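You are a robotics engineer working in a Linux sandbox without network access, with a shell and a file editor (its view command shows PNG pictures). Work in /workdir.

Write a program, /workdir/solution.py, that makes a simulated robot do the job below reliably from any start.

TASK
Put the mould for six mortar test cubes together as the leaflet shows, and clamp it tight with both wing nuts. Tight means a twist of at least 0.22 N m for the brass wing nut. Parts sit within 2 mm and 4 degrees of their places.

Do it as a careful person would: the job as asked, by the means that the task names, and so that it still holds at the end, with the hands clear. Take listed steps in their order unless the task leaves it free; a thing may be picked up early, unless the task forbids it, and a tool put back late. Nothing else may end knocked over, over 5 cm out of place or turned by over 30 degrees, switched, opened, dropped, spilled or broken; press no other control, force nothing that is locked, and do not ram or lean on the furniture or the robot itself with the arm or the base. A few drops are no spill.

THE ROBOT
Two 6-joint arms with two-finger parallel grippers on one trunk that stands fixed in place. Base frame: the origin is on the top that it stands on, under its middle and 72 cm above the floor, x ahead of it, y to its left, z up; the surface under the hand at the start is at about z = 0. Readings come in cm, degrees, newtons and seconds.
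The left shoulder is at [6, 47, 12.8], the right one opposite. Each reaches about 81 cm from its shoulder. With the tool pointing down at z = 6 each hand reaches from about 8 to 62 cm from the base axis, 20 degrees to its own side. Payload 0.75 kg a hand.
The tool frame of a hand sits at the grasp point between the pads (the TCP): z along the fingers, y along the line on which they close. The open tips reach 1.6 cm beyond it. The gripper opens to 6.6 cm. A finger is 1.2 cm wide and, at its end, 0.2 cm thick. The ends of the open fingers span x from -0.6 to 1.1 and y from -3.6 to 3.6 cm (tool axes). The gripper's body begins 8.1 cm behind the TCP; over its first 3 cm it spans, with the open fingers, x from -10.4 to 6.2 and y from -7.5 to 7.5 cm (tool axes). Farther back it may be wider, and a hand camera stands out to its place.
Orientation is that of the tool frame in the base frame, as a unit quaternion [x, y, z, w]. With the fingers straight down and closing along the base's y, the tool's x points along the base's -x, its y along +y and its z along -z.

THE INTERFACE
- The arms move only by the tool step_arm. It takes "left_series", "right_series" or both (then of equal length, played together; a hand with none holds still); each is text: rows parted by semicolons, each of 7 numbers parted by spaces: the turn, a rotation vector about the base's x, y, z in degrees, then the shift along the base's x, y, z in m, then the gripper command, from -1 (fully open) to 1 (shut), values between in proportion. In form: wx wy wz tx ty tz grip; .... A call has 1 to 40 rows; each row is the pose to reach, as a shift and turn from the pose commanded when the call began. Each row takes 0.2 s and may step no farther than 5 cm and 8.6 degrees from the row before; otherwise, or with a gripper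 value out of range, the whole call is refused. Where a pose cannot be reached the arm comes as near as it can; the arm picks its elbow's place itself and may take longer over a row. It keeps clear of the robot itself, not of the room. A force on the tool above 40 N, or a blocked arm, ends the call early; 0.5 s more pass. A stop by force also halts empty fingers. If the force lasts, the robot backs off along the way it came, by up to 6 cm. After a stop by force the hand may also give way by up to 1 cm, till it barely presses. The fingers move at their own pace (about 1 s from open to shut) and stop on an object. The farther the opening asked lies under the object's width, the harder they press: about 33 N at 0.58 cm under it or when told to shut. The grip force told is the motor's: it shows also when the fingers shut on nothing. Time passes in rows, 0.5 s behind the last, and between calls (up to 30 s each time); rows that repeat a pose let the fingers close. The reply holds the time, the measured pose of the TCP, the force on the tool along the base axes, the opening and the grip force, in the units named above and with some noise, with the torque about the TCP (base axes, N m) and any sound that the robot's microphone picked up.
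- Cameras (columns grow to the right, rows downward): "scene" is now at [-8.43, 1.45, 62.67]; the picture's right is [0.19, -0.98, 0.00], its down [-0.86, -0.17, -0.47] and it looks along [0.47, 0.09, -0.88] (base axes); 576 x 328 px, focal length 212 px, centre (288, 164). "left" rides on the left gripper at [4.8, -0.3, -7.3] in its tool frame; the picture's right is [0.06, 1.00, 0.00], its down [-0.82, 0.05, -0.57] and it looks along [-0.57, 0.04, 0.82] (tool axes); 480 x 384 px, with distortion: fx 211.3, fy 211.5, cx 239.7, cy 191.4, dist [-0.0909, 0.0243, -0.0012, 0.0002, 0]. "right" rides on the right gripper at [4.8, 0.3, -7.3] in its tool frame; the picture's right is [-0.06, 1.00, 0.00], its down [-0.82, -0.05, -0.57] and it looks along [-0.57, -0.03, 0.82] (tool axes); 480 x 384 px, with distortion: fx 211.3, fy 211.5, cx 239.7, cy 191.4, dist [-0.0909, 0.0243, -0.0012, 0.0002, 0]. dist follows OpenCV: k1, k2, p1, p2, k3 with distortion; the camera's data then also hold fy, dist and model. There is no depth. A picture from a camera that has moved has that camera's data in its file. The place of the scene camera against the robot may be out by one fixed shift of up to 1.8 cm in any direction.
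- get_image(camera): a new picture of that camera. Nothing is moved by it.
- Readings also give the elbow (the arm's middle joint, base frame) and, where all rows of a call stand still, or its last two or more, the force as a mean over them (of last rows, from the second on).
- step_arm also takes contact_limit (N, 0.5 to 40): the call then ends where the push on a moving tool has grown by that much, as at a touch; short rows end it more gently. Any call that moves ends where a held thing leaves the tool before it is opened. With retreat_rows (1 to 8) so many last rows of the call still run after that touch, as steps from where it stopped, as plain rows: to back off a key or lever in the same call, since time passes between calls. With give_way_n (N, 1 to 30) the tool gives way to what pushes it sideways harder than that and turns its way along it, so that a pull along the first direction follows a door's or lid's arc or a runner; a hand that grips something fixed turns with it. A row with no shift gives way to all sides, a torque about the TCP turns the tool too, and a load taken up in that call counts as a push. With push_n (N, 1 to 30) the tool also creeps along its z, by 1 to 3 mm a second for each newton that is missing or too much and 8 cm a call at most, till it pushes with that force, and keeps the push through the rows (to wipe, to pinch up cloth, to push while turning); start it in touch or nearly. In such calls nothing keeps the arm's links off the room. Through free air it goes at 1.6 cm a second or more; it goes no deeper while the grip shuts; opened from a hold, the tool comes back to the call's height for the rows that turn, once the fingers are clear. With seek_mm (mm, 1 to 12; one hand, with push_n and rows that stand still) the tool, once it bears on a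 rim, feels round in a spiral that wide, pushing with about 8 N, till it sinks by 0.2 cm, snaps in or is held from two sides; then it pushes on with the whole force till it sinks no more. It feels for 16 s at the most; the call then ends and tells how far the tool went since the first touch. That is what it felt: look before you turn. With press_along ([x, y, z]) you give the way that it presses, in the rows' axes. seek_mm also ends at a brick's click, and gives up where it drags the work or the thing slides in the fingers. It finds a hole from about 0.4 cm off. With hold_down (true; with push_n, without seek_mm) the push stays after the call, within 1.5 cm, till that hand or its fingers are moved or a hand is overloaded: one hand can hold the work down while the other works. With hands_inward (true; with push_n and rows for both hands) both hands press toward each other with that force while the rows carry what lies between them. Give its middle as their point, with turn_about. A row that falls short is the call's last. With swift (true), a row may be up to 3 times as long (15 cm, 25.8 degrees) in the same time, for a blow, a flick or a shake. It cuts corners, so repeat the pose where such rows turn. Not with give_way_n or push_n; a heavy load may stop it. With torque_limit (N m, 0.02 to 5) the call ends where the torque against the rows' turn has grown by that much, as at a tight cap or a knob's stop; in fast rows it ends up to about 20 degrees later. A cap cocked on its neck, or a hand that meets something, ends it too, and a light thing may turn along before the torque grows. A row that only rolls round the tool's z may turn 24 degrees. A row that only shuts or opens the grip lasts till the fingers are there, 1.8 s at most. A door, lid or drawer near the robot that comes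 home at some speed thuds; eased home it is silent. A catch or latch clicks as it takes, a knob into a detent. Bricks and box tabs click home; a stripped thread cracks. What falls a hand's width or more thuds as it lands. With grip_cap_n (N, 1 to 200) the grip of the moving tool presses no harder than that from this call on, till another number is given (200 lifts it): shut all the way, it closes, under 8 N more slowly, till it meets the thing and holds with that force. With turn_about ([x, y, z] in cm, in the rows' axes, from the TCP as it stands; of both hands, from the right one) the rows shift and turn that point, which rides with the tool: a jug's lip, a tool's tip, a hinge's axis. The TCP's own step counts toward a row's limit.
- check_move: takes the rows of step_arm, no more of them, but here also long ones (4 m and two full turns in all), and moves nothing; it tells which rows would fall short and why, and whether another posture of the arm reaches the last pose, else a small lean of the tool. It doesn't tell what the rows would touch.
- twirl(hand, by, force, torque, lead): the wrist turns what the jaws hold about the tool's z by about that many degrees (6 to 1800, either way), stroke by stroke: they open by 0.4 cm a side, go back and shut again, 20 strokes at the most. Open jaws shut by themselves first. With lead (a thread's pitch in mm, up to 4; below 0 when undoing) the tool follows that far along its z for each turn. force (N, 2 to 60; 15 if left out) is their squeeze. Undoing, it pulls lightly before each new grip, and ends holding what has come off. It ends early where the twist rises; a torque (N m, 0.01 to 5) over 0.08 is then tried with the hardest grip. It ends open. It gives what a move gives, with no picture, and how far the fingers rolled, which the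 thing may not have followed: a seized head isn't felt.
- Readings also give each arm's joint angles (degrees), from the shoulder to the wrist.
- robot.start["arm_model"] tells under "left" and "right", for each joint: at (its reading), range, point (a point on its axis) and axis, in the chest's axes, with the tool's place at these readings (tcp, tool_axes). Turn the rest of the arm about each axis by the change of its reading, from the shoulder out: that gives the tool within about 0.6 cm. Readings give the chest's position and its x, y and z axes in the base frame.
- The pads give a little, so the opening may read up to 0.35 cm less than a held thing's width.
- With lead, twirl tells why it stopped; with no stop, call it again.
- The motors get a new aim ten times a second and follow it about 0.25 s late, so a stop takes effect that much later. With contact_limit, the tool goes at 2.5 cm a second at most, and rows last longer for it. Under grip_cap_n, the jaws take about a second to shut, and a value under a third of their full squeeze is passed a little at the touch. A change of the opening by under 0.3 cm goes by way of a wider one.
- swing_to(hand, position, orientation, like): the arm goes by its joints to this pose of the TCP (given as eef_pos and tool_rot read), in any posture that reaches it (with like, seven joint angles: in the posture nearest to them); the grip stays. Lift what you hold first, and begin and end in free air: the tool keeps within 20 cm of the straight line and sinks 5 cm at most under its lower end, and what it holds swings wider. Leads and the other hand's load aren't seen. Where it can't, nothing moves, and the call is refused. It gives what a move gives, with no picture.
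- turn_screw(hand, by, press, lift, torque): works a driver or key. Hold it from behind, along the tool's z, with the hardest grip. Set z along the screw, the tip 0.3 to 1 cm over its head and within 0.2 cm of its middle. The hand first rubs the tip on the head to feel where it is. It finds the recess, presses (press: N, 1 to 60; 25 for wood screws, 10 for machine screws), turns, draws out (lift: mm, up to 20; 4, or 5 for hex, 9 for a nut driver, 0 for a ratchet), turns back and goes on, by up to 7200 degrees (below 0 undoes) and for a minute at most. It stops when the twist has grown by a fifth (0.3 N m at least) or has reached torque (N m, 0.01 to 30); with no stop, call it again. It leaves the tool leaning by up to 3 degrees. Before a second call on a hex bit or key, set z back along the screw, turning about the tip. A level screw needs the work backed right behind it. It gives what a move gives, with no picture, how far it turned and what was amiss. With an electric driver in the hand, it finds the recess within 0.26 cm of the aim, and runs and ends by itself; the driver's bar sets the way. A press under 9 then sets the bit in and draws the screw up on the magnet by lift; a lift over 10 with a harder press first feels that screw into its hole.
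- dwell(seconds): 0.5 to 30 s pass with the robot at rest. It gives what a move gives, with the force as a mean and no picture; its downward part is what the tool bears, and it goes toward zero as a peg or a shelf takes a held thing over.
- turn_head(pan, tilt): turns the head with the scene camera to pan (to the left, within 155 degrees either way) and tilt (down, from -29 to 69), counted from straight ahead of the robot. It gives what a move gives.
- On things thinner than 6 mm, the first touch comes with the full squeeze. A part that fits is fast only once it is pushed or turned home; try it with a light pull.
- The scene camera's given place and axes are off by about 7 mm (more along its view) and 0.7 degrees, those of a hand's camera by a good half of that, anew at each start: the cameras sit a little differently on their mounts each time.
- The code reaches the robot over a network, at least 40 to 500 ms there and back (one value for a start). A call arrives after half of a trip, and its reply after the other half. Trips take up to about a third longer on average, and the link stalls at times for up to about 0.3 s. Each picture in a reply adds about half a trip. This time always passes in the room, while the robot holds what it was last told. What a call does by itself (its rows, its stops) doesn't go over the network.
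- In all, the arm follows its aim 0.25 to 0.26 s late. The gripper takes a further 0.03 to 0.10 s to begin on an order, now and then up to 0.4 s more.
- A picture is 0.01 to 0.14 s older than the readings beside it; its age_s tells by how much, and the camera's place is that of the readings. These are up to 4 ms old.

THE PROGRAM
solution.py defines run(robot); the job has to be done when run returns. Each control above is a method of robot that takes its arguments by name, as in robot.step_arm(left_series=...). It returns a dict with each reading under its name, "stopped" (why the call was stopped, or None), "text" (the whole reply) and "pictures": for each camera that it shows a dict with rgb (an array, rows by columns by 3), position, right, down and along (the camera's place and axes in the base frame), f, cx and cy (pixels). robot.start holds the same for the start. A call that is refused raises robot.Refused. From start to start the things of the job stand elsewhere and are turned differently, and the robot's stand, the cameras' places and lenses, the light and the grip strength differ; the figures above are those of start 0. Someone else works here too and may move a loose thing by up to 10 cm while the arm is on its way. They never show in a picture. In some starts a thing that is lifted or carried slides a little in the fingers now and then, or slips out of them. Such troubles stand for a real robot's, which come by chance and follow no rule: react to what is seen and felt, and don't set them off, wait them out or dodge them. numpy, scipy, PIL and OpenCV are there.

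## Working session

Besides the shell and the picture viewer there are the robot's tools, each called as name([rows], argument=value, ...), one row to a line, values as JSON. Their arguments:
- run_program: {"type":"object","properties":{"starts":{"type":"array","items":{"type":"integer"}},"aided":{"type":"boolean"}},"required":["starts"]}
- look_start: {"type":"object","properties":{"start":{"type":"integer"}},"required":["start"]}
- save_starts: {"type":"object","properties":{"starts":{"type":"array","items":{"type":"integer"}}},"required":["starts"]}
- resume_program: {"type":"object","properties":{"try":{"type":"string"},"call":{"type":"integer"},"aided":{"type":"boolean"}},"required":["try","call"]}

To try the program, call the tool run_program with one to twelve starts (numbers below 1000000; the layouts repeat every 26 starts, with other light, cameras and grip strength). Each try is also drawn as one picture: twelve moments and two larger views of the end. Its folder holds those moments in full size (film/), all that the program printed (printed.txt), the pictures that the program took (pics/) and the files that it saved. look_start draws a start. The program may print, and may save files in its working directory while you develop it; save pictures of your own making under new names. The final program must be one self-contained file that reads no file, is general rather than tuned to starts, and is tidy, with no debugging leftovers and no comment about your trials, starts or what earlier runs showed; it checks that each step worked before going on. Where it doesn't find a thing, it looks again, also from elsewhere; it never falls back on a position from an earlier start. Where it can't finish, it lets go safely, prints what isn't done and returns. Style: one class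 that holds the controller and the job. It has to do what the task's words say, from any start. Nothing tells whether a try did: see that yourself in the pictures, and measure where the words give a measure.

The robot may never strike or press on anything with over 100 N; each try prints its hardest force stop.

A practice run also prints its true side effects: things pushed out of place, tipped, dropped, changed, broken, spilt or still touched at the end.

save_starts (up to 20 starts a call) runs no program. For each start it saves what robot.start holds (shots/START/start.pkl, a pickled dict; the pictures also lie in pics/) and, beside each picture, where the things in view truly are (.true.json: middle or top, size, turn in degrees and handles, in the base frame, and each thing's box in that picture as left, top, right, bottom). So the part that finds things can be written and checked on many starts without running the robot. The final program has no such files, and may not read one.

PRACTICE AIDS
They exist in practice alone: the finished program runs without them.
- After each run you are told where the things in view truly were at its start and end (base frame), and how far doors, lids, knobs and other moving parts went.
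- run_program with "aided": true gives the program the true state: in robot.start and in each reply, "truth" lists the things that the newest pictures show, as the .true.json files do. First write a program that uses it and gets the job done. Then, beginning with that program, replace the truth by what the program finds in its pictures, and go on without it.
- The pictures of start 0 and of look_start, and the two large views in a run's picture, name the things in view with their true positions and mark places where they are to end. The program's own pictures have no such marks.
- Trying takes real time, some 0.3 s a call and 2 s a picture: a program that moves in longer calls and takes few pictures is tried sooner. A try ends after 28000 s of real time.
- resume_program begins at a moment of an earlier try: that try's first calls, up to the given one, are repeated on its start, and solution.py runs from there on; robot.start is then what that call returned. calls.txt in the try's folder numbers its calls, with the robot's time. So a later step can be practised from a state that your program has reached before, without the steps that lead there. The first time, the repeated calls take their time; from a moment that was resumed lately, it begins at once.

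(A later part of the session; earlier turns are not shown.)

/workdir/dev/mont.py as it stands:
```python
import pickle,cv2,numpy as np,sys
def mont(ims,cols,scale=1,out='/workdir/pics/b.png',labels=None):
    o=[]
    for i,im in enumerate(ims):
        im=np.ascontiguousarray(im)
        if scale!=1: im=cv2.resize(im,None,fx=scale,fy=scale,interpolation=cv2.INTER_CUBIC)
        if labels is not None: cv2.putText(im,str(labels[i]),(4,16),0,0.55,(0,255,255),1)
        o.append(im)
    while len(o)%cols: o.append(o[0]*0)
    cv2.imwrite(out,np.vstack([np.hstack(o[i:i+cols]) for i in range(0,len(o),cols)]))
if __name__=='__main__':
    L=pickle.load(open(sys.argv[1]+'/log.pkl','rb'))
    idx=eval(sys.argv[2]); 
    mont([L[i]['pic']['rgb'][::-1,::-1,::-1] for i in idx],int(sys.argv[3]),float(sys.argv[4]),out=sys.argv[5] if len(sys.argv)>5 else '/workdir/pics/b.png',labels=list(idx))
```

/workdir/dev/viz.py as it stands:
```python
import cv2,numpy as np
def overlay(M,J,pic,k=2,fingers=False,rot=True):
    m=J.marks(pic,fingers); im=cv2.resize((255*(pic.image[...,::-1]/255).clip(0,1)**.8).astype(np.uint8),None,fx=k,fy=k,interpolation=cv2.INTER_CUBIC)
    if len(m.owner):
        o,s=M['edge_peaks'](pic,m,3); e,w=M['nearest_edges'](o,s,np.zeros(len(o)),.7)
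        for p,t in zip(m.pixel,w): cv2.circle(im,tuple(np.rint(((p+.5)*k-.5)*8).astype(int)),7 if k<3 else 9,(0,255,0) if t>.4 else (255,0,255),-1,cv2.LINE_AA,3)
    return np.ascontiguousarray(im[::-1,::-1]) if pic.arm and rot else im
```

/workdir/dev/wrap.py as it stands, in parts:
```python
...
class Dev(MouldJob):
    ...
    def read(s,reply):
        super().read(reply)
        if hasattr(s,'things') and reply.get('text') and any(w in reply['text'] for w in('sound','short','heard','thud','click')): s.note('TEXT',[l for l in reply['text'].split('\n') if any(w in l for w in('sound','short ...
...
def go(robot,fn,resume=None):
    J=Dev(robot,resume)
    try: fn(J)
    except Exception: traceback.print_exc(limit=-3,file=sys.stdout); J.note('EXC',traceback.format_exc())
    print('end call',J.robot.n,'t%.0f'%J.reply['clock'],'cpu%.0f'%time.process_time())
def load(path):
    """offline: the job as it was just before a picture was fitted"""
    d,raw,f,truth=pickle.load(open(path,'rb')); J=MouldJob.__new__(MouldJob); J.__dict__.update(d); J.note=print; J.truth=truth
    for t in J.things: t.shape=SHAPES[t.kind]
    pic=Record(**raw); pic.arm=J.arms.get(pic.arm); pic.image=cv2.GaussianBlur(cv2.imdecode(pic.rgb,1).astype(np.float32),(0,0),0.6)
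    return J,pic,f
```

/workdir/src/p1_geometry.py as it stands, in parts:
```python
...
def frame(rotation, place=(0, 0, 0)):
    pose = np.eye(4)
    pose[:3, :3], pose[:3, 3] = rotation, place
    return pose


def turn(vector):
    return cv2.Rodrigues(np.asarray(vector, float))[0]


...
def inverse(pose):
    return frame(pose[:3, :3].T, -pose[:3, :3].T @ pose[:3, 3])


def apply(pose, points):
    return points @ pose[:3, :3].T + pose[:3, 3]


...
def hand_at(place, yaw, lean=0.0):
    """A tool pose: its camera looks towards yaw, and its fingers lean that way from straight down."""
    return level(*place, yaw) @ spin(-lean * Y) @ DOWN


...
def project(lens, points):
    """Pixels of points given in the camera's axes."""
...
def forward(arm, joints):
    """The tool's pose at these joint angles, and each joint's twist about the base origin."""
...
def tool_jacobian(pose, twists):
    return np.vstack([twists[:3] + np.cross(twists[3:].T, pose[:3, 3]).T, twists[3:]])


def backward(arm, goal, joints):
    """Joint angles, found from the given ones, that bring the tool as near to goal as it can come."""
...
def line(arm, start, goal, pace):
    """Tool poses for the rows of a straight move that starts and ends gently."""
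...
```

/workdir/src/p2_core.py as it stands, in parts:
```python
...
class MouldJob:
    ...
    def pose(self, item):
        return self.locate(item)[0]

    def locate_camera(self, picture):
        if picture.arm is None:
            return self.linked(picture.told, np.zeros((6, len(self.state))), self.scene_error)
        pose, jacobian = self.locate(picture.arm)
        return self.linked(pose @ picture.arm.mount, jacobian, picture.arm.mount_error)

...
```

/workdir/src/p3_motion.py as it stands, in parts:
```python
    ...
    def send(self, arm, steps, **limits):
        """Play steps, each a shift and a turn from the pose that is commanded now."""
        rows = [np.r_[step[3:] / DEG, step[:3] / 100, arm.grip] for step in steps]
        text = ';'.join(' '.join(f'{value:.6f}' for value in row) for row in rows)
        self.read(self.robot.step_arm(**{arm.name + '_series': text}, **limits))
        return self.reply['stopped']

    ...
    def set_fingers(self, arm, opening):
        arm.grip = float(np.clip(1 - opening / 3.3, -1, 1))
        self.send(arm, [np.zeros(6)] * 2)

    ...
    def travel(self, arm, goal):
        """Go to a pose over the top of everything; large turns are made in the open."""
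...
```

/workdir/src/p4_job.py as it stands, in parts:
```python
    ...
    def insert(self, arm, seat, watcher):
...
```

resume_program(try="008_start0", call=21)

```text
start 0: the program ran to its end; ended at 174 s after 97 calls; force stops 0; side effects: none; picture: runs/011_start0/film.png
truly, at the start (base frame, cm): mould base middle [27.7, 5.7, 4.1], turned -86.0 degrees; outer mould wall middle [23.7, 33.4, 2.5], turned -95.0 degrees; outer mould wall middle [28.0, 35.4, 2.5], turned -93.0 degrees; middle mould wall middle [36.3, 34.4, 2.5], turned -87.0 degrees; mould partition middle [19.2, -13.7, 2.9], turned -90.0 degrees; mould partition middle [19.2, -17.9, 2.9], turned -90.0 degrees; mould partition middle [19.2, -22.1, 2.9], turned -90.0 degrees; mould partition middle [19.2, -26.3, 2.9], turned -90.0 degrees; mould partition middle [27.8, -13.7, 2.9], turned -90.0 degrees; mould partition middle [27.8, -17.9, 2.9], turned -90.0 degrees; mould partition middle [27.8, -22.1, 2.9], turned -90.0 degrees; mould partition middle [27.8, -26.3, 2.9], turned -90.0 degrees; mould yoke middle [16.0, -32.6, 0.9], turned -95.0 degrees; mould yoke middle [33.3, -36.9, 0.9], turned -66.0 degrees; brass wing nut middle [12.1, 17.9, 1.2], turned -114.0 degrees; brass wing nut middle [12.4, 34.5, 1.2], turned -118.0 degrees
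truly, at the end (base frame, cm): mould base middle [27.7, 5.7, 4.1], turned -86.0 degrees; outer mould wall middle [23.7, 33.4, 2.5], turned -95.0 degrees; outer mould wall middle [28.0, 35.4, 2.5], turned -93.0 degrees; middle mould wall middle [36.3, 34.4, 2.5], turned -87.0 degrees; mould partition middle [19.2, -13.7, 2.9], turned -90.0 degrees; mould partition middle [19.2, -17.9, 2.9], turned -90.0 degrees; mould partition middle [19.2, -22.1, 2.9], turned -90.0 degrees; mould partition middle [19.2, -26.3, 2.9], turned -90.0 degrees; mould partition middle [27.8, -13.7, 2.9], turned -90.0 degrees; mould partition middle [27.8, -17.9, 2.9], turned -90.0 degrees; mould partition middle [27.8, -22.1, 2.9], turned -90.0 degrees; mould partition middle [27.8, -26.3, 2.9], turned -90.0 degrees; mould yoke middle [16.0, -32.6, 0.9], turned -95.0 degrees; mould yoke middle [33.3, -36.9, 0.9], turned -66.0 degrees; brass wing nut middle [12.1, 17.9, 1.2], turned -114.0 degrees; brass wing nut middle [12.4, 34.5, 1.2], turned -118.0 degrees
0.001 2 0 mean [-0.00 -0.01 -0.00  0.01 -0.00 -0.00] sd [0.01 0.01 0.01 0.01 0.02 0.02]
    [-0.00  0.00  0.00  0.01  0.01 -0.01 -0.00  0.00 -0.01 -0.02 -0.01 -0.00]
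0.03 2 0 mean [ 0.02 -0.01  0.00 -0.00  0.00 -0.00] sd [0.02 0.01 0.01 0.03 0.01 0.02]
    [-0.00  0.01  0.01 -0.00  0.01  0.02  0.01  0.02  0.03  0.01  0.01  0.07]
-0.03 2 0 mean [-0.01  0.00 -0.02  0.02  0.01  0.00] sd [0.01 0.01 0.01 0.03 0.01 0.03]
    [-0.00  0.01  0.00 -0.00  0.00  0.01 -0.00 -0.01 -0.01 -0.02 -0.03 -0.00]
0.1 2 0 mean [ 0.10 -0.00  0.02 -0.03 -0.01 -0.00] sd [0.02 0.05 0.04 0.07 0.04 0.02]
    [-0.02  0.00  0.01  0.07  0.08  0.12  0.08  0.08  0.12  0.11  0.15  0.09]
-0.1 5 0 mean [-0.11  0.00 -0.07  0.10  0.05  0.00] sd [0.03 0.06 0.07 0.11 0.05 0.02]
    [ 0.05 -0.00 -0.01 -0.12 -0.10 -0.03 -0.10 -0.12 -0.12 -0.12 -0.12 -0.13]
-0.1 2 2 mean [-0.00  0.00 -0.07 -0.04 -0.02 -0.01] sd [0.01 0.03 0.05 0.06 0.04 0.03]
    [-0.01 -0.00 -0.02 -0.12 -0.13 -0.09 -0.01 -0.02 -0.06 -0.16 -0.02 -0.02]
0.001 2 3 mean [-0.01  0.00 -0.01  0.01  0.00  0.00] sd [0.01 0.00 0.01 0.02 0.01 0.02]
    [ 0.02 -0.02  0.00  0.03  0.02  0.03 -0.00  0.02 -0.03  0.01  0.01  0.01]
0.1 2 5 mean [-0.00 -0.00 -0.00 -0.01 -0.01  0.11] sd [0.03 0.03 0.01 0.08 0.11 0.16]
    [ 0.00 -0.00  0.00  0.44  0.00 -0.00 -0.00  0.24 -0.00  0.28  0.00  0.00]
clock: 173.9
left_eef_pos: [27.29, 7.61, 11.79]
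left_tool_rot: [0.705, 0.709, 0.033, 0.006]
left_contact_force: [-0.9, 1.3, -0.1]
left_wrist_torque: [0.1, 0.07, -0.01]
left_opening: 6.62
left_grip_force: 0.0
left_joint angles: [63.3, 20.0, 0.0, 84.0, -3.9, 76.7, -25.5]
left_elbow: [12.88, 32.94, 38.78]
right_eef_pos: [23.44, -28.08, 22.96]
right_tool_rot: [-0.473, 0.881, -0.023, 0.026]
right_contact_force: [0.3, -0.4, 0.5]
right_wrist_torque: [0.0, 0.01, -0.01]
right_opening: 6.6
right_grip_force: 0.0
right_joint angles: [50.1, -20.5, 0.0, 110.7, -3.5, 88.0, -6.3]
right_elbow: [2.64, -51.01, 43.11]
left joints allow a turn about the tool's z of: [150.0, -200.0]
chest position: [0.01, 0.03, 12.8]
chest axes: [[1.0, 0.0, 0.0], [0.0, 1.0, 0.0], [0.0, 0.0, 1.0]]
head pan, tilt: [10.9, 61.7]
end call 118 t174 cpu2
```

```bash
cd /workdir; cat > solution.py <<'EOF'
import sys; sys.path.insert(0,'/workdir/dev')
from wrap import *
def job(J):
    arm=J.left; D=[]
    J.travel(arm,hand_at((27,8,14),-90*DEG,0))
    for size,ax,N in ((0.025,0,20),(0.08,5,14)):
        for k in range(N):
            d=np.zeros(6); d[ax]=size*(1 if ax<3 else DEG); q0=arm.joints
            J.send(arm,[d]*3); T,tw=forward(arm,arm.joints); r=J.reply
            tau=tool_jacobian(T,tw).T@np.r_[np.array(r['left_contact_force'])/100,r['left_wrist_torque']]
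            print((arm.joints-q0)/DEG,tau)
        print()
def run(robot): go(robot,job,resume='/workdir/runs/008_start0/ready.pkl')
EOF
```

```text
(no output)
```

resume_program(try="008_start0", call=21)

```text
start 0: the program ran to its end; ended at 92 s after 35 calls; force stops 0; side effects: none; picture: runs/012_start0/film.png
truly, at the start (base frame, cm): mould base middle [27.7, 5.7, 4.1], turned -86.0 degrees; outer mould wall middle [23.7, 33.4, 2.5], turned -95.0 degrees; outer mould wall middle [28.0, 35.4, 2.5], turned -93.0 degrees; middle mould wall middle [36.3, 34.4, 2.5], turned -87.0 degrees; mould partition middle [19.2, -13.7, 2.9], turned -90.0 degrees; mould partition middle [19.2, -17.9, 2.9], turned -90.0 degrees; mould partition middle [19.2, -22.1, 2.9], turned -90.0 degrees; mould partition middle [19.2, -26.3, 2.9], turned -90.0 degrees; mould partition middle [27.8, -13.7, 2.9], turned -90.0 degrees; mould partition middle [27.8, -17.9, 2.9], turned -90.0 degrees; mould partition middle [27.8, -22.1, 2.9], turned -90.0 degrees; mould partition middle [27.8, -26.3, 2.9], turned -90.0 degrees; mould yoke middle [16.0, -32.6, 0.9], turned -95.0 degrees; mould yoke middle [33.3, -36.9, 0.9], turned -66.0 degrees; brass wing nut middle [12.1, 17.9, 1.2], turned -114.0 degrees; brass wing nut middle [12.4, 34.5, 1.2], turned -118.0 degrees
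truly, at the end (base frame, cm): mould base middle [27.7, 5.7, 4.1], turned -86.0 degrees; outer mould wall middle [23.7, 33.4, 2.5], turned -95.0 degrees; outer mould wall middle [28.0, 35.4, 2.5], turned -93.0 degrees; middle mould wall middle [36.3, 34.4, 2.5], turned -87.0 degrees; mould partition middle [19.2, -13.7, 2.9], turned -90.0 degrees; mould partition middle [19.2, -17.9, 2.9], turned -90.0 degrees; mould partition middle [19.2, -22.1, 2.9], turned -90.0 degrees; mould partition middle [19.2, -26.3, 2.9], turned -90.0 degrees; mould partition middle [27.8, -13.7, 2.9], turned -90.0 degrees; mould partition middle [27.8, -17.9, 2.9], turned -90.0 degrees; mould partition middle [27.8, -22.1, 2.9], turned -90.0 degrees; mould partition middle [27.8, -26.3, 2.9], turned -90.0 degrees; mould yoke middle [16.0, -32.6, 0.9], turned -95.0 degrees; mould yoke middle [33.3, -36.9, 0.9], turned -66.0 degrees; brass wing nut middle [12.1, 17.9, 1.2], turned -114.0 degrees; brass wing nut middle [12.4, 34.5, 1.2], turned -118.0 degrees
.68 -0.04]
[ 0.01  0.06 -0.08  0.00  0.03  0.00] [-0.47  0.65  3.82  0.08  2.29  0.04]
[ 0.00 -0.00 -0.01  0.00 -0.00  0.00] [-0.77  0.44  3.26 -0.15  1.98  0.03]
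[ 0.00  0.12 -0.19  0.00  0.09 -0.00] [-0.64  1.13  5.10 -0.06  2.97 -0.04]
[ 0.00  0.01 -0.01  0.00 -0.01  0.00] [0.14 0.32 2.87 0.20 1.97 0.02]
[-0.00  0.01 -0.01 -0.00 -0.01 -0.00] [-0.25  0.16  2.54 -0.01  1.78  0.01]
[-0.00  0.05 -0.03 -0.00 -0.00 -0.00] [-0.28  0.50  3.39  0.05  2.22 -0.00]
[-0.01  0.03 -0.05 -0.00  0.02 -0.00] [ 0.45  0.01  3.07  0.35  2.25 -0.01]
[ 0.02  0.02 -0.01 -0.06 -0.01  0.01] [0.05 0.09 2.77 0.17 1.98 0.05]
[-0.00  0.01 -0.01 -0.00 -0.01 -0.00] [ 0.00 -0.28  2.07  0.07  1.67 -0.02]
[-0.01  0.07 -0.07  0.00  0.03  0.02] [-0.11 -0.32  2.03  0.10  1.64  0.04]
[-0.00  0.01 -0.04 -0.00  0.05 -0.00] [-0.43  0.85  4.22  0.06  2.52  0.04]
[-0.03  0.01 -0.02  0.01 -0.01 -0.01] [-0.04  0.81  4.00  0.20  2.41  0.04]
[-0.00  0.02 -0.06 -0.00  0.02 -0.00] [0.13 0.53 3.43 0.24 2.10 0.07]
[-0.00  0.01 -0.01 -0.00 -0.01 -0.00] [0.02 0.59 3.14 0.18 1.89 0.04]
[-0.02  0.03 -0.04 -0.01  0.01 -0.00] [-0.19  0.46  3.08  0.07  1.91  0.03]
[-0.00  0.04 -0.05 -0.00  0.02 -0.00] [-0.14  0.33  3.28  0.15  2.24  0.05]
[-0.01  0.01 -0.02 -0.01 -0.01 -0.00] [0.22 0.26 3.00 0.28 2.09 0.02]
[-0.01  0.00 -0.00 -0.00 -0.00 -0.00] [0.59 0.25 3.03 0.45 2.09 0.06]
[-0.01  0.04 -0.02 -0.00  0.00 -0.10] [-0.02 -1.01  0.41  0.06  0.86  0.05]

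[-0.00  0.03 -0.00 -0.00 -0.02 -0.00] [ 0.23 -0.86  0.64  0.20  0.96  0.04]
[-0.01  0.03 -0.05 -0.00  0.02 -0.00] [ 0.40 -0.11  1.71  0.23  1.24  0.03]
[-0.07 -0.01 -0.01  0.09  0.18 -0.00] [ 0.08  0.50  3.76  0.05  2.28 -0.04]
[-0.00 -0.00 -0.02 -0.00 -0.00 -0.00] [ 0.13  0.20  3.33  0.10  2.14 -0.02]
[-0.03  0.07 -0.08  0.01  0.06  0.02] [ 0.34  0.52  2.93  0.15  1.70 -0.06]
[-0.03  0.01 -0.01  0.02 -0.01 -0.01] [ 0.10  0.30  2.77  0.02  1.70 -0.06]
[-0.01  0.00 -0.00 -0.00 -0.00 -0.00] [ 0.25  0.37  2.60  0.09  1.54 -0.05]
[0.00 0.00 0.00 0.00 0.00 0.00] [ 0.62  0.58  2.84  0.28  1.64 -0.01]
[-0.02  0.04 -0.07 -0.01  0.08 -0.01] [ 0.56 -0.15  2.01  0.20  1.40 -0.07]
[-0.03  0.05 -0.02 -0.22 -0.04  0.53] [-0.30 -0.10  1.76 -0.02  1.18 -0.06]
[ 0.02  0.02 -0.04  0.01  0.19  0.28] [-0.43  1.38  5.01 -0.09  2.80 -0.04]
[ 0.01  0.03 -0.06  0.00  0.02  0.00] [-0.42  1.06  4.58 -0.14  2.65 -0.04]
[-0.00 -0.00 -0.02 -0.00 -0.00 -0.00] [-0.15  0.47  3.87  0.02  2.40 -0.00]
[-0.00  0.04 -0.09 -0.00  0.08 -0.00] [-0.19  0.51  3.40 -0.06  2.05 -0.01]

end call 56 t92 cpu1
```

```bash
cd /workdir; ls runs/008_start0 runs/008_start0/film; python3 - <<'EOF'
import sys; sys.path.insert(0,'dev')
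from wrap import *
from mont import mont
ims=[]
for n in (75,3):
    J,pic,f=load('runs/008_start0/ov/%04d.pkl'%n)
    im=cv2.resize((255*(pic.image[...,::-1]/255).clip(0,1)**.6).astype(np.uint8),None,fx=2,fy=2,interpolation=cv2.INTER_CUBIC)
    cam=J.locate_camera(pic)[0]
    for arm in J.arms.values():
        if arm is pic.arm: continue
        for s in GRIPPER.solids:
            p=project(pic.lens,apply(inverse(cam)@J.pose(arm),s))*2
            for i in range(8):
                for b in (1,2,4):
                    if not i&b: cv2.line(im,tuple(p[i].astype(int)),tuple(p[i|b].astype(int)),(0,255,0),1)
    ims.append(im[::-1,::-1] if pic.arm else im)
cv2.imwrite('pics/b.png',np.vstack([ims[0][:500],ims[1][:400,100:1060]]))
EOF
```

```text
runs/008_start0:
built.py
calls.txt
film
film.png
log.txt
middle.pkl
ov
pics
printed.txt
ready.pkl
solution.py
walls.pkl

runs/008_start0/film:
00_0s.png
01_14s.png
02_38s.png
03_58s.png
04_81s.png
05_98s.png
06_123s.png
07_147s.png
08_175s.png
09_212s.png
10_252s.png
11_281s.png
```

View /workdir/pics/b.png

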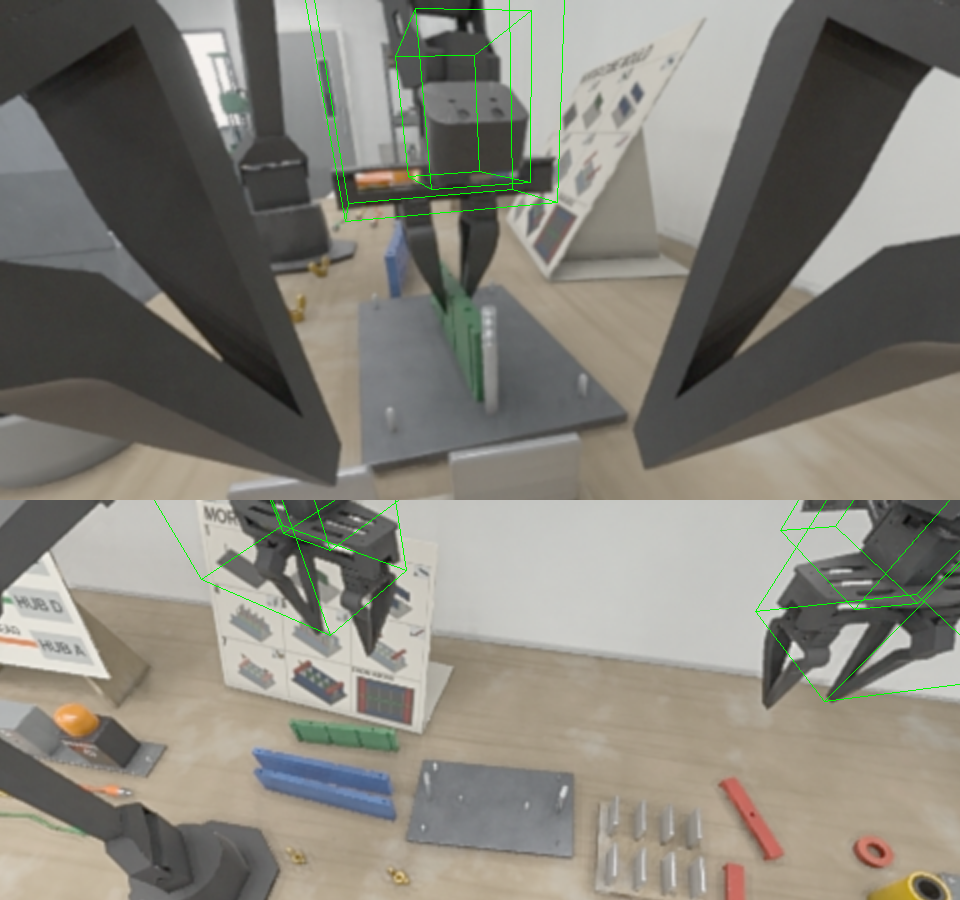

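View /workdir/runs/008_start0/film.png

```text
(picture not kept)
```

```bash
cd /workdir; cat > solution.py <<'EOF'
import sys; sys.path.insert(0,'/workdir/dev')
from wrap import *
def job(J):
    arm=J.left
    J.travel(arm,hand_at((25,18,20),-60*DEG,0))
    def swing(T):
        J.read(J.robot.swing_to(hand='left',position=list(T[:3,3]),orientation=list(Rotation.from_matrix(T[:3,:3]).as_quat()),like=J.reply['left_joint angles']))
    def show(tag,T): print(tag,'t%.1f'%J.reply['clock'],'lag',(backward(arm,T,arm.joints)-arm.joints)/DEG,'q',arm.joints/DEG)
    T=hand_at((25,18,20),-60*DEG,0); swing(T); show('swing',T); print(J.reply['text'][:200].replace('\n',' | '))
    for a in (90,-180,90):
        n=abs(a)//15
        J.send(arm,[np.r_[0,0,0,0,0,a*DEG*min(1,(k+1)/n)] for k in range(n+1)]); T=frame(turn(a*DEG*Z)@T[:3,:3],T[:3,3]); show('turn',T)
    for p in ((20,25,20),(20,25,16),(20,25,20),(30,5,20),(30,5,16),(30,5,20),(40,20,20),(40,20,16),(40,20,20)):
        d=np.array(p)-T[:3,3]; n=int(np.linalg.norm(d)/2)+1
        J.send(arm,[np.r_[d*min(1,(k+1)/n),0,0,0] for k in range(n+1)]); T=frame(T[:3,:3],p); show(p,T)
    J.set_fingers(arm,0)
    for by in (170,-170,400):
        J.read(J.robot.twirl(hand='left',by=by,force=30)); show('twirl',T); print([l for l in J.reply['text'].split('\n') if not l.startswith(('left_','right_','chest','head','clock'))], list(J.reply)[-6:])
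def run(robot): go(robot,job,resume='/workdir/runs/008_start0/ready.pkl')
EOF
```

```text
(no output)
```

resume_program(try="008_start0", call=21)

```text
start 0: the program ran to its end; ended at 84 s after 18 calls; force stops 0; side effects: none; picture: runs/013_start0/film.png
truly, at the start (base frame, cm): mould base middle [27.7, 5.7, 4.1], turned -86.0 degrees; outer mould wall middle [23.7, 33.4, 2.5], turned -95.0 degrees; outer mould wall middle [28.0, 35.4, 2.5], turned -93.0 degrees; middle mould wall middle [36.3, 34.4, 2.5], turned -87.0 degrees; mould partition middle [19.2, -13.7, 2.9], turned -90.0 degrees; mould partition middle [19.2, -17.9, 2.9], turned -90.0 degrees; mould partition middle [19.2, -22.1, 2.9], turned -90.0 degrees; mould partition middle [19.2, -26.3, 2.9], turned -90.0 degrees; mould partition middle [27.8, -13.7, 2.9], turned -90.0 degrees; mould partition middle [27.8, -17.9, 2.9], turned -90.0 degrees; mould partition middle [27.8, -22.1, 2.9], turned -90.0 degrees; mould partition middle [27.8, -26.3, 2.9], turned -90.0 degrees; mould yoke middle [16.0, -32.6, 0.9], turned -95.0 degrees; mould yoke middle [33.3, -36.9, 0.9], turned -66.0 degrees; brass wing nut middle [12.1, 17.9, 1.2], turned -114.0 degrees; brass wing nut middle [12.4, 34.5, 1.2], turned -118.0 degrees
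truly, at the end (base frame, cm): mould base middle [27.7, 5.7, 4.1], turned -86.0 degrees; outer mould wall middle [23.7, 33.4, 2.5], turned -95.0 degrees; outer mould wall middle [28.0, 35.4, 2.5], turned -93.0 degrees; middle mould wall middle [36.3, 34.4, 2.5], turned -87.0 degrees; mould partition middle [19.2, -13.7, 2.9], turned -90.0 degrees; mould partition middle [19.2, -17.9, 2.9], turned -90.0 degrees; mould partition middle [19.2, -22.1, 2.9], turned -90.0 degrees; mould partition middle [19.2, -26.3, 2.9], turned -90.0 degrees; mould partition middle [27.8, -13.7, 2.9], turned -90.0 degrees; mould partition middle [27.8, -17.9, 2.9], turned -90.0 degrees; mould partition middle [27.8, -22.1, 2.9], turned -90.0 degrees; mould partition middle [27.8, -26.3, 2.9], turned -90.0 degrees; mould yoke middle [16.0, -32.6, 0.9], turned -95.0 degrees; mould yoke middle [33.3, -36.9, 0.9], turned -66.0 degrees; brass wing nut middle [12.1, 17.9, 1.2], turned -114.0 degrees; brass wing nut middle [12.4, 34.5, 1.2], turned -118.0 degrees
swing t52.3 lag [-0.27 -1.00  0.15  0.29  0.16 -0.46] q [57.04 -1.12 97.78 -0.29 84.09 -2.80]
clock: 52.3 | left_eef_pos: [25.07, 17.76, 19.47] | left_tool_rot: [0.499, 0.867, 0.005, -0.004] | left_contact_force: [3.4, -7.5, 1.8] | left_wrist_torque: [-0.32, -0.25, 0.01] | left_opening: 6.62 | left_grip_f
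turn t54.3 lag [-0.03 -1.02 -0.13 -0.05 -0.11  0.31] q [56.78 -1.14 98.09  0.10 84.30 86.40]
turn t57.5 lag [-0.11 -1.03 -0.12  0.26 -0.20 -0.46] q [ 56.91  -1.12  98.07  -0.30  84.39 -92.77]
turn t59.5 lag [-0.05 -0.98 -0.29 -0.04  0.06  0.45] q [56.82 -1.14 98.21  0.04 84.19 -3.71]
(20, 25, 20) t61.4 lag [ 0.50 -1.64  0.09  0.01 -0.13  0.72] q [ 57.03 -16.61 114.26  -0.01  84.08  -3.22]
(20, 25, 16) t62.8 lag [ 0.53 -0.23 -0.09  0.02 -0.44  0.72] q [ 57.00 -16.65 120.99  -0.02  76.47  -3.23]
(20, 25, 20) t64.2 lag [ 0.43 -1.25 -0.85 -0.02  0.01  0.60] q [ 57.10 -17.00 115.19   0.02  83.94  -3.10]
(30, 5, 20) t67.4 lag [ 0.21 -0.28 -0.76  0.01  0.24  0.44] q [60.04 26.32 59.32 -0.01 95.21 -0.22]
(30, 5, 16) t68.8 lag [ 0.14 -0.62  0.28  0.02 -0.47  0.34] q [60.12 26.41 66.33 -0.02 88.12 -0.12]
(30, 5, 20) t70.2 lag [ 0.10 -0.38 -0.55 -0.01  0.05  0.33] q [60.16 26.42 59.11  0.02 95.40 -0.11]
(40, 20, 20) t73.0 lag [-0.08 -2.18 -0.46 -0.03 -0.05 -0.14] q [ 38.54  17.01  76.23   0.01  89.50 -21.43]
(40, 20, 16) t74.4 lag [ 0.08 -1.57  0.26 -0.02 -0.44  0.01] q [ 38.38  16.99  82.29   0.00  82.50 -21.59]
(40, 20, 20) t75.8 lag [ 0.04 -2.11 -0.23 -0.05  0.06  0.03] q [ 38.42  16.93  76.00   0.03  89.39 -21.61]
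twirl t79.8 lag [ 0.05 -2.06 -0.11 -0.00 -0.04  0.03] q [ 38.41  16.88  75.88  -0.01  89.49 -21.61]
['fingers rolled: 0.0', 'strokes: 0', 'stopped: the jaws are shut, and hold nothing'] ['chest position', 'chest axes', 'head pan, tilt', 'fingers rolled', 'strokes', 'pictures']
twirl t81.9 lag [ 0.05 -1.99 -0.12 -0.03 -0.01  0.04] q [ 38.41  16.82  75.89   0.02  89.46 -21.61]
['fingers rolled: 0.0', 'strokes: 0', 'stopped: the jaws are shut, and hold nothing'] ['chest position', 'chest axes', 'head pan, tilt', 'fingers rolled', 'strokes', 'pictures']
twirl t84.0 lag [ 0.05 -1.96 -0.10 -0.04  0.05  0.04] q [ 38.41  16.78  75.87   0.02  89.41 -21.61]
['fingers rolled: 0.0', 'strokes: 0', 'stopped: the jaws are shut, and hold nothing'] ['chest position', 'chest axes', 'head pan, tilt', 'fingers rolled', 'strokes', 'pictures']
end call 39 t84 cpu1
```

```bash
cd /workdir; python3 - <<'EOF'
import sys; sys.path.insert(0,'dev')
from wrap import *
for s in (0,21):
    d=pickle.load(open(f'runs/008_start{s}/walls.pkl','rb'))
    for a in d['arms'].values(): print(s,a.name,a.band/DEG,a.limits.T/DEG if s==0 else '')
EOF
grep ' mv' runs/008_start21/log.txt | cut -c1-150 | sed -n 12,50p | sed 's/.*mv/mv/; s/at .*dq/dq/'; cat shots/0/pics/000_scene.true.json | head -c 1500
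```

```text
0 left [0.16 0.97 0.30 0.14 0.18 0.20] [[-175.00 -104.00    2.00 -175.00 -105.00 -175.00]
 [ 175.00   70.00  178.00  175.00  126.00  175.00]]
0 right [0.18 1.15 0.45 0.18 0.30 0.26] [[-175.00 -104.00    2.00 -175.00 -105.00 -175.00]
 [ 175.00   70.00  178.00  175.00  126.00  175.00]]
21 left [0.13 1.11 0.32 0.11 0.18 0.24] 
21 right [0.18 1.15 0.45 0.18 0.30 0.26] 
mv l 11  dq [-0.20 -0.07 -0.03  0.18  0.38 -0.68] F [-0.20 -0.80  6.60] 
mv l 6  dq [ 0.14  0.01 -0.12  0.41  0.38 -0.19] F [ 0.40 -0.70  6.70] 
mv l 2  dq [-0.00  0.03  0.19 -0.12 -0.20  0.22] F [-1.10 -0.30  4.20] 
mv l 8  dq [-0.13 -0.39  0.37  0.13 -0.43 -0.55] F [ 1.20 -1.50  6.30] 
mv l 2  dq [ 0.07  0.22 -0.32 -0.09  0.46  0.25] F [-9.60  8.70 -0.10] 
mv l 7  dq [ 0.06  0.05  0.19  0.07 -0.08 -0.04] F [  0.50  -0.60 -12.40] 
mv r 10  dq [ 0.37  1.76  0.38 -0.10 -0.59 -0.27] F [0.70 1.00 6.40] 
mv l 22  dq [ 0.11  1.40 -0.54 -0.63 -0.53  0.26] F [-7.00 13.90 -4.80] 
mv l 8  dq [-0.00 -1.36  1.33  0.17 -0.18  0.17] F [ 0.30 -2.60  7.20] 
mv l 2  dq [-0.13  0.11 -0.08  0.19  0.01 -0.44] F [-11.60  21.90  -2.00] 
mv l 2  dq [-0.01  0.13 -0.05 -0.03  0.03  0.12] F [ 10.90 -22.40  -0.30] 
mv l 10 P dq [-0.04 -0.23  0.84  0.37 -1.13 -0.30] F [ 2.10 -7.60  4.00] 
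mv l 7 P dq [ 0.02 -0.23  0.07  0.17 -0.18 -0.11] F [-0.70  1.00  7.40] 
mv l 8  dq [-0.00  0.81 -0.72 -0.15  0.50  0.01] F [ 0.00 -1.70 -8.50] 
mv l 18  dq [-0.80 -1.39 -0.70  0.88  1.50 -1.26] F [-0.70 -0.80  6.60] 
mv l 6  dq [ 0.32 -0.11  0.13  0.19 -0.10  0.20] F [1.00 0.40 7.70] 
mv l 6  dq [-0.16 -0.24 -0.09  0.15  0.44 -0.17] F [-0.80 -1.20  6.80] 
mv l 9  dq [ 0.06  0.08  0.11  0.10 -0.04  0.08] F [ 1.90 -0.50  7.80] 
mv l 2  dq [-0.19  0.02 -0.07 -0.03 -0.06 -0.14] F [ 2.30 -3.60 -6.80] 
mv l 2  dq [ 0.24 -0.30  0.16 -0.04 -0.04  0.27] F [10.60 -7.40 -4.90] 
mv l 2  dq [ 0.10 -0.35  0.17  0.21 -0.04 -0.12] F [-6.80  4.90  2.40] 
mv l 2  dq [-0.19  0.13 -0.02 -0.06 -0.02 -0.16] F [-11.00   5.30   0.80] 
mv l 2  dq [ 0.05 -0.44 -0.06  0.09  0.04 -0.11] F [  3.90  -1.30 -10.30] 
mv l 2  dq [-0.07  0.48 -0.05 -0.01  0.17 -0.05] F [-1.70  0.80  2.80] 
mv l 2  dq [ 0.16 -0.30  0.05 -0.19 -0.06  0.32] F [ 6.10 -4.60 -6.00] 
mv l 2  dq [-0.22  0.11 -0.15  0.20 -0.12 -0.84] F [-9.10  6.40  0.20] 
mv l 2  dq [ 0.09 -0.15 -0.08 -0.31  0.07  0.27] F [10.70 -6.20 -5.20] 
mv l 2  dq [-0.02 -0.13  0.33  0.02 -0.43 -0.10] F [ 0.40 -1.40  6.90] 
mv l 7  dq [-0.14  0.32 -0.24  0.13  0.24 -0.28] F [  2.20  -2.30 -14.30] 
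mv r 6  dq [ 0.47 -1.35 -0.58 -0.88  0.59  0.78] F [7.30 8.30 3.60] 
mv l 23  dq [ 0.05  1.23  0.04 -0.45 -0.13  0.48] F [ 0.70 -2.50  3.00] 
mv l 8  dq [ 0.10 -0.61  0.90 -0.21 -0.44 -0.10] F [-0.20 -2.60  3.00] 
mv l 2  dq [-0.01  0.16 -0.08 -0.01  0.19 -0.10] F [-8.70 20.40 -5.50] 
mv l 2  dq [-0.01  0.12 -0.12  0.08 -0.02  0.27] F [  6.00 -14.80  -3.20] 
mv l 2  dq [-0.01  0.08 -0.07  0.09 -0.02 -0.23] F [  6.00 -14.50  -5.00] 
mv l 2  dq [ 0.01  0.06  0.00 -0.27 -0.00 -0.20] F [  7.90 -18.90  -4.10] 
mv l 2  dq [ 0.02  0.06 -0.11 -0.11  0.18  0.22] F [ 2.40 -4.10 -6.20] 
mv l 2  dq [-0.10  0.02  0.02  0.59 -0.08 -0.07] F [  6.40 -20.20  -3.60] 
mv l 2  dq [ 0.00 -0.01  0.06 -0.24  0.13 -0.02] F [ 2.60 -7.90 -7.50] 
{"time_s": 0.0, "things": [{"name": "mould base", "centre": [27.7, 5.7, 4.1], "size": [27.0, 16.4, 8.1], "yaw": -86.0, "tilt": 0, "foot_top_z": [0.0, 8.1], "box": [253, 130, 337, 179]}, {"name": "outer mould wall", "centre": [23.7, 33.4, 2.5], "size": [24.0, 1.2, 5.0], "yaw": -95.0, "tilt": 0, "foot_top_z": [0.0, 5.0], "box": [176, 134, 248, 161]}, {"name": "outer mould wall", "centre": [28.0, 35.4, 2.5], "size": [24.0, 1.2, 5.0], "yaw": -93.0, "tilt": 0, "foot_top_z": [0.0, 5.0], "box": [176, 124, 247, 148]}, {"name": "middle mould wall", "centre": [36.3, 34.4, 2.5], "size": [19.0, 1.2, 5.0], "yaw": -87.0, "tilt": 0, "foot_top_z": [0.0, 5.0], "box": [194, 109, 250, 126]}, {"name": "mould partition", "centre": [19.2, -13.7, 2.9], "size": [0.6, 5.5, 5.0], "yaw": -90.0, "tilt": 0, "foot_top_z": [0.4, 5.4], "box": [352, 171, 359, 193]}, {"name": "mould partition", "centre": [19.2, -17.9, 2.9], "size": [0.6, 5.5, 5.0], "yaw": -90.0, "tilt": 0, "foot_top_z": [0.4, 5.4], "box": [366, 174, 373, 195]}, {"name": "mould partition", "centre": [19.2, -22.1, 2.9], "size":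 [0.6, 5.5, 5.0], "yaw": -90.0, "tilt": 0, "foot_top_z": [0.4, 5.4], "box": [380, 176, 388, 198]}, {"name": "mould partition", "centre": [19.2, -26.3, 2.9], "size": [0.6, 5.5, 5.0], "yaw": -90.0, "tilt": 0, "foot_top_z": [0.4, 5.4], "box": [394, 178, 403, 200]}, {"name": "mould partition", "centre": [27.8, -13.7, 2.9], "size": [0.6, 5.5, 5.0], "yaw": -90.0, "tilt": 0, "foot_top_z": [0.4, 5.4], "box": [354, 148, 359, 168]}
```

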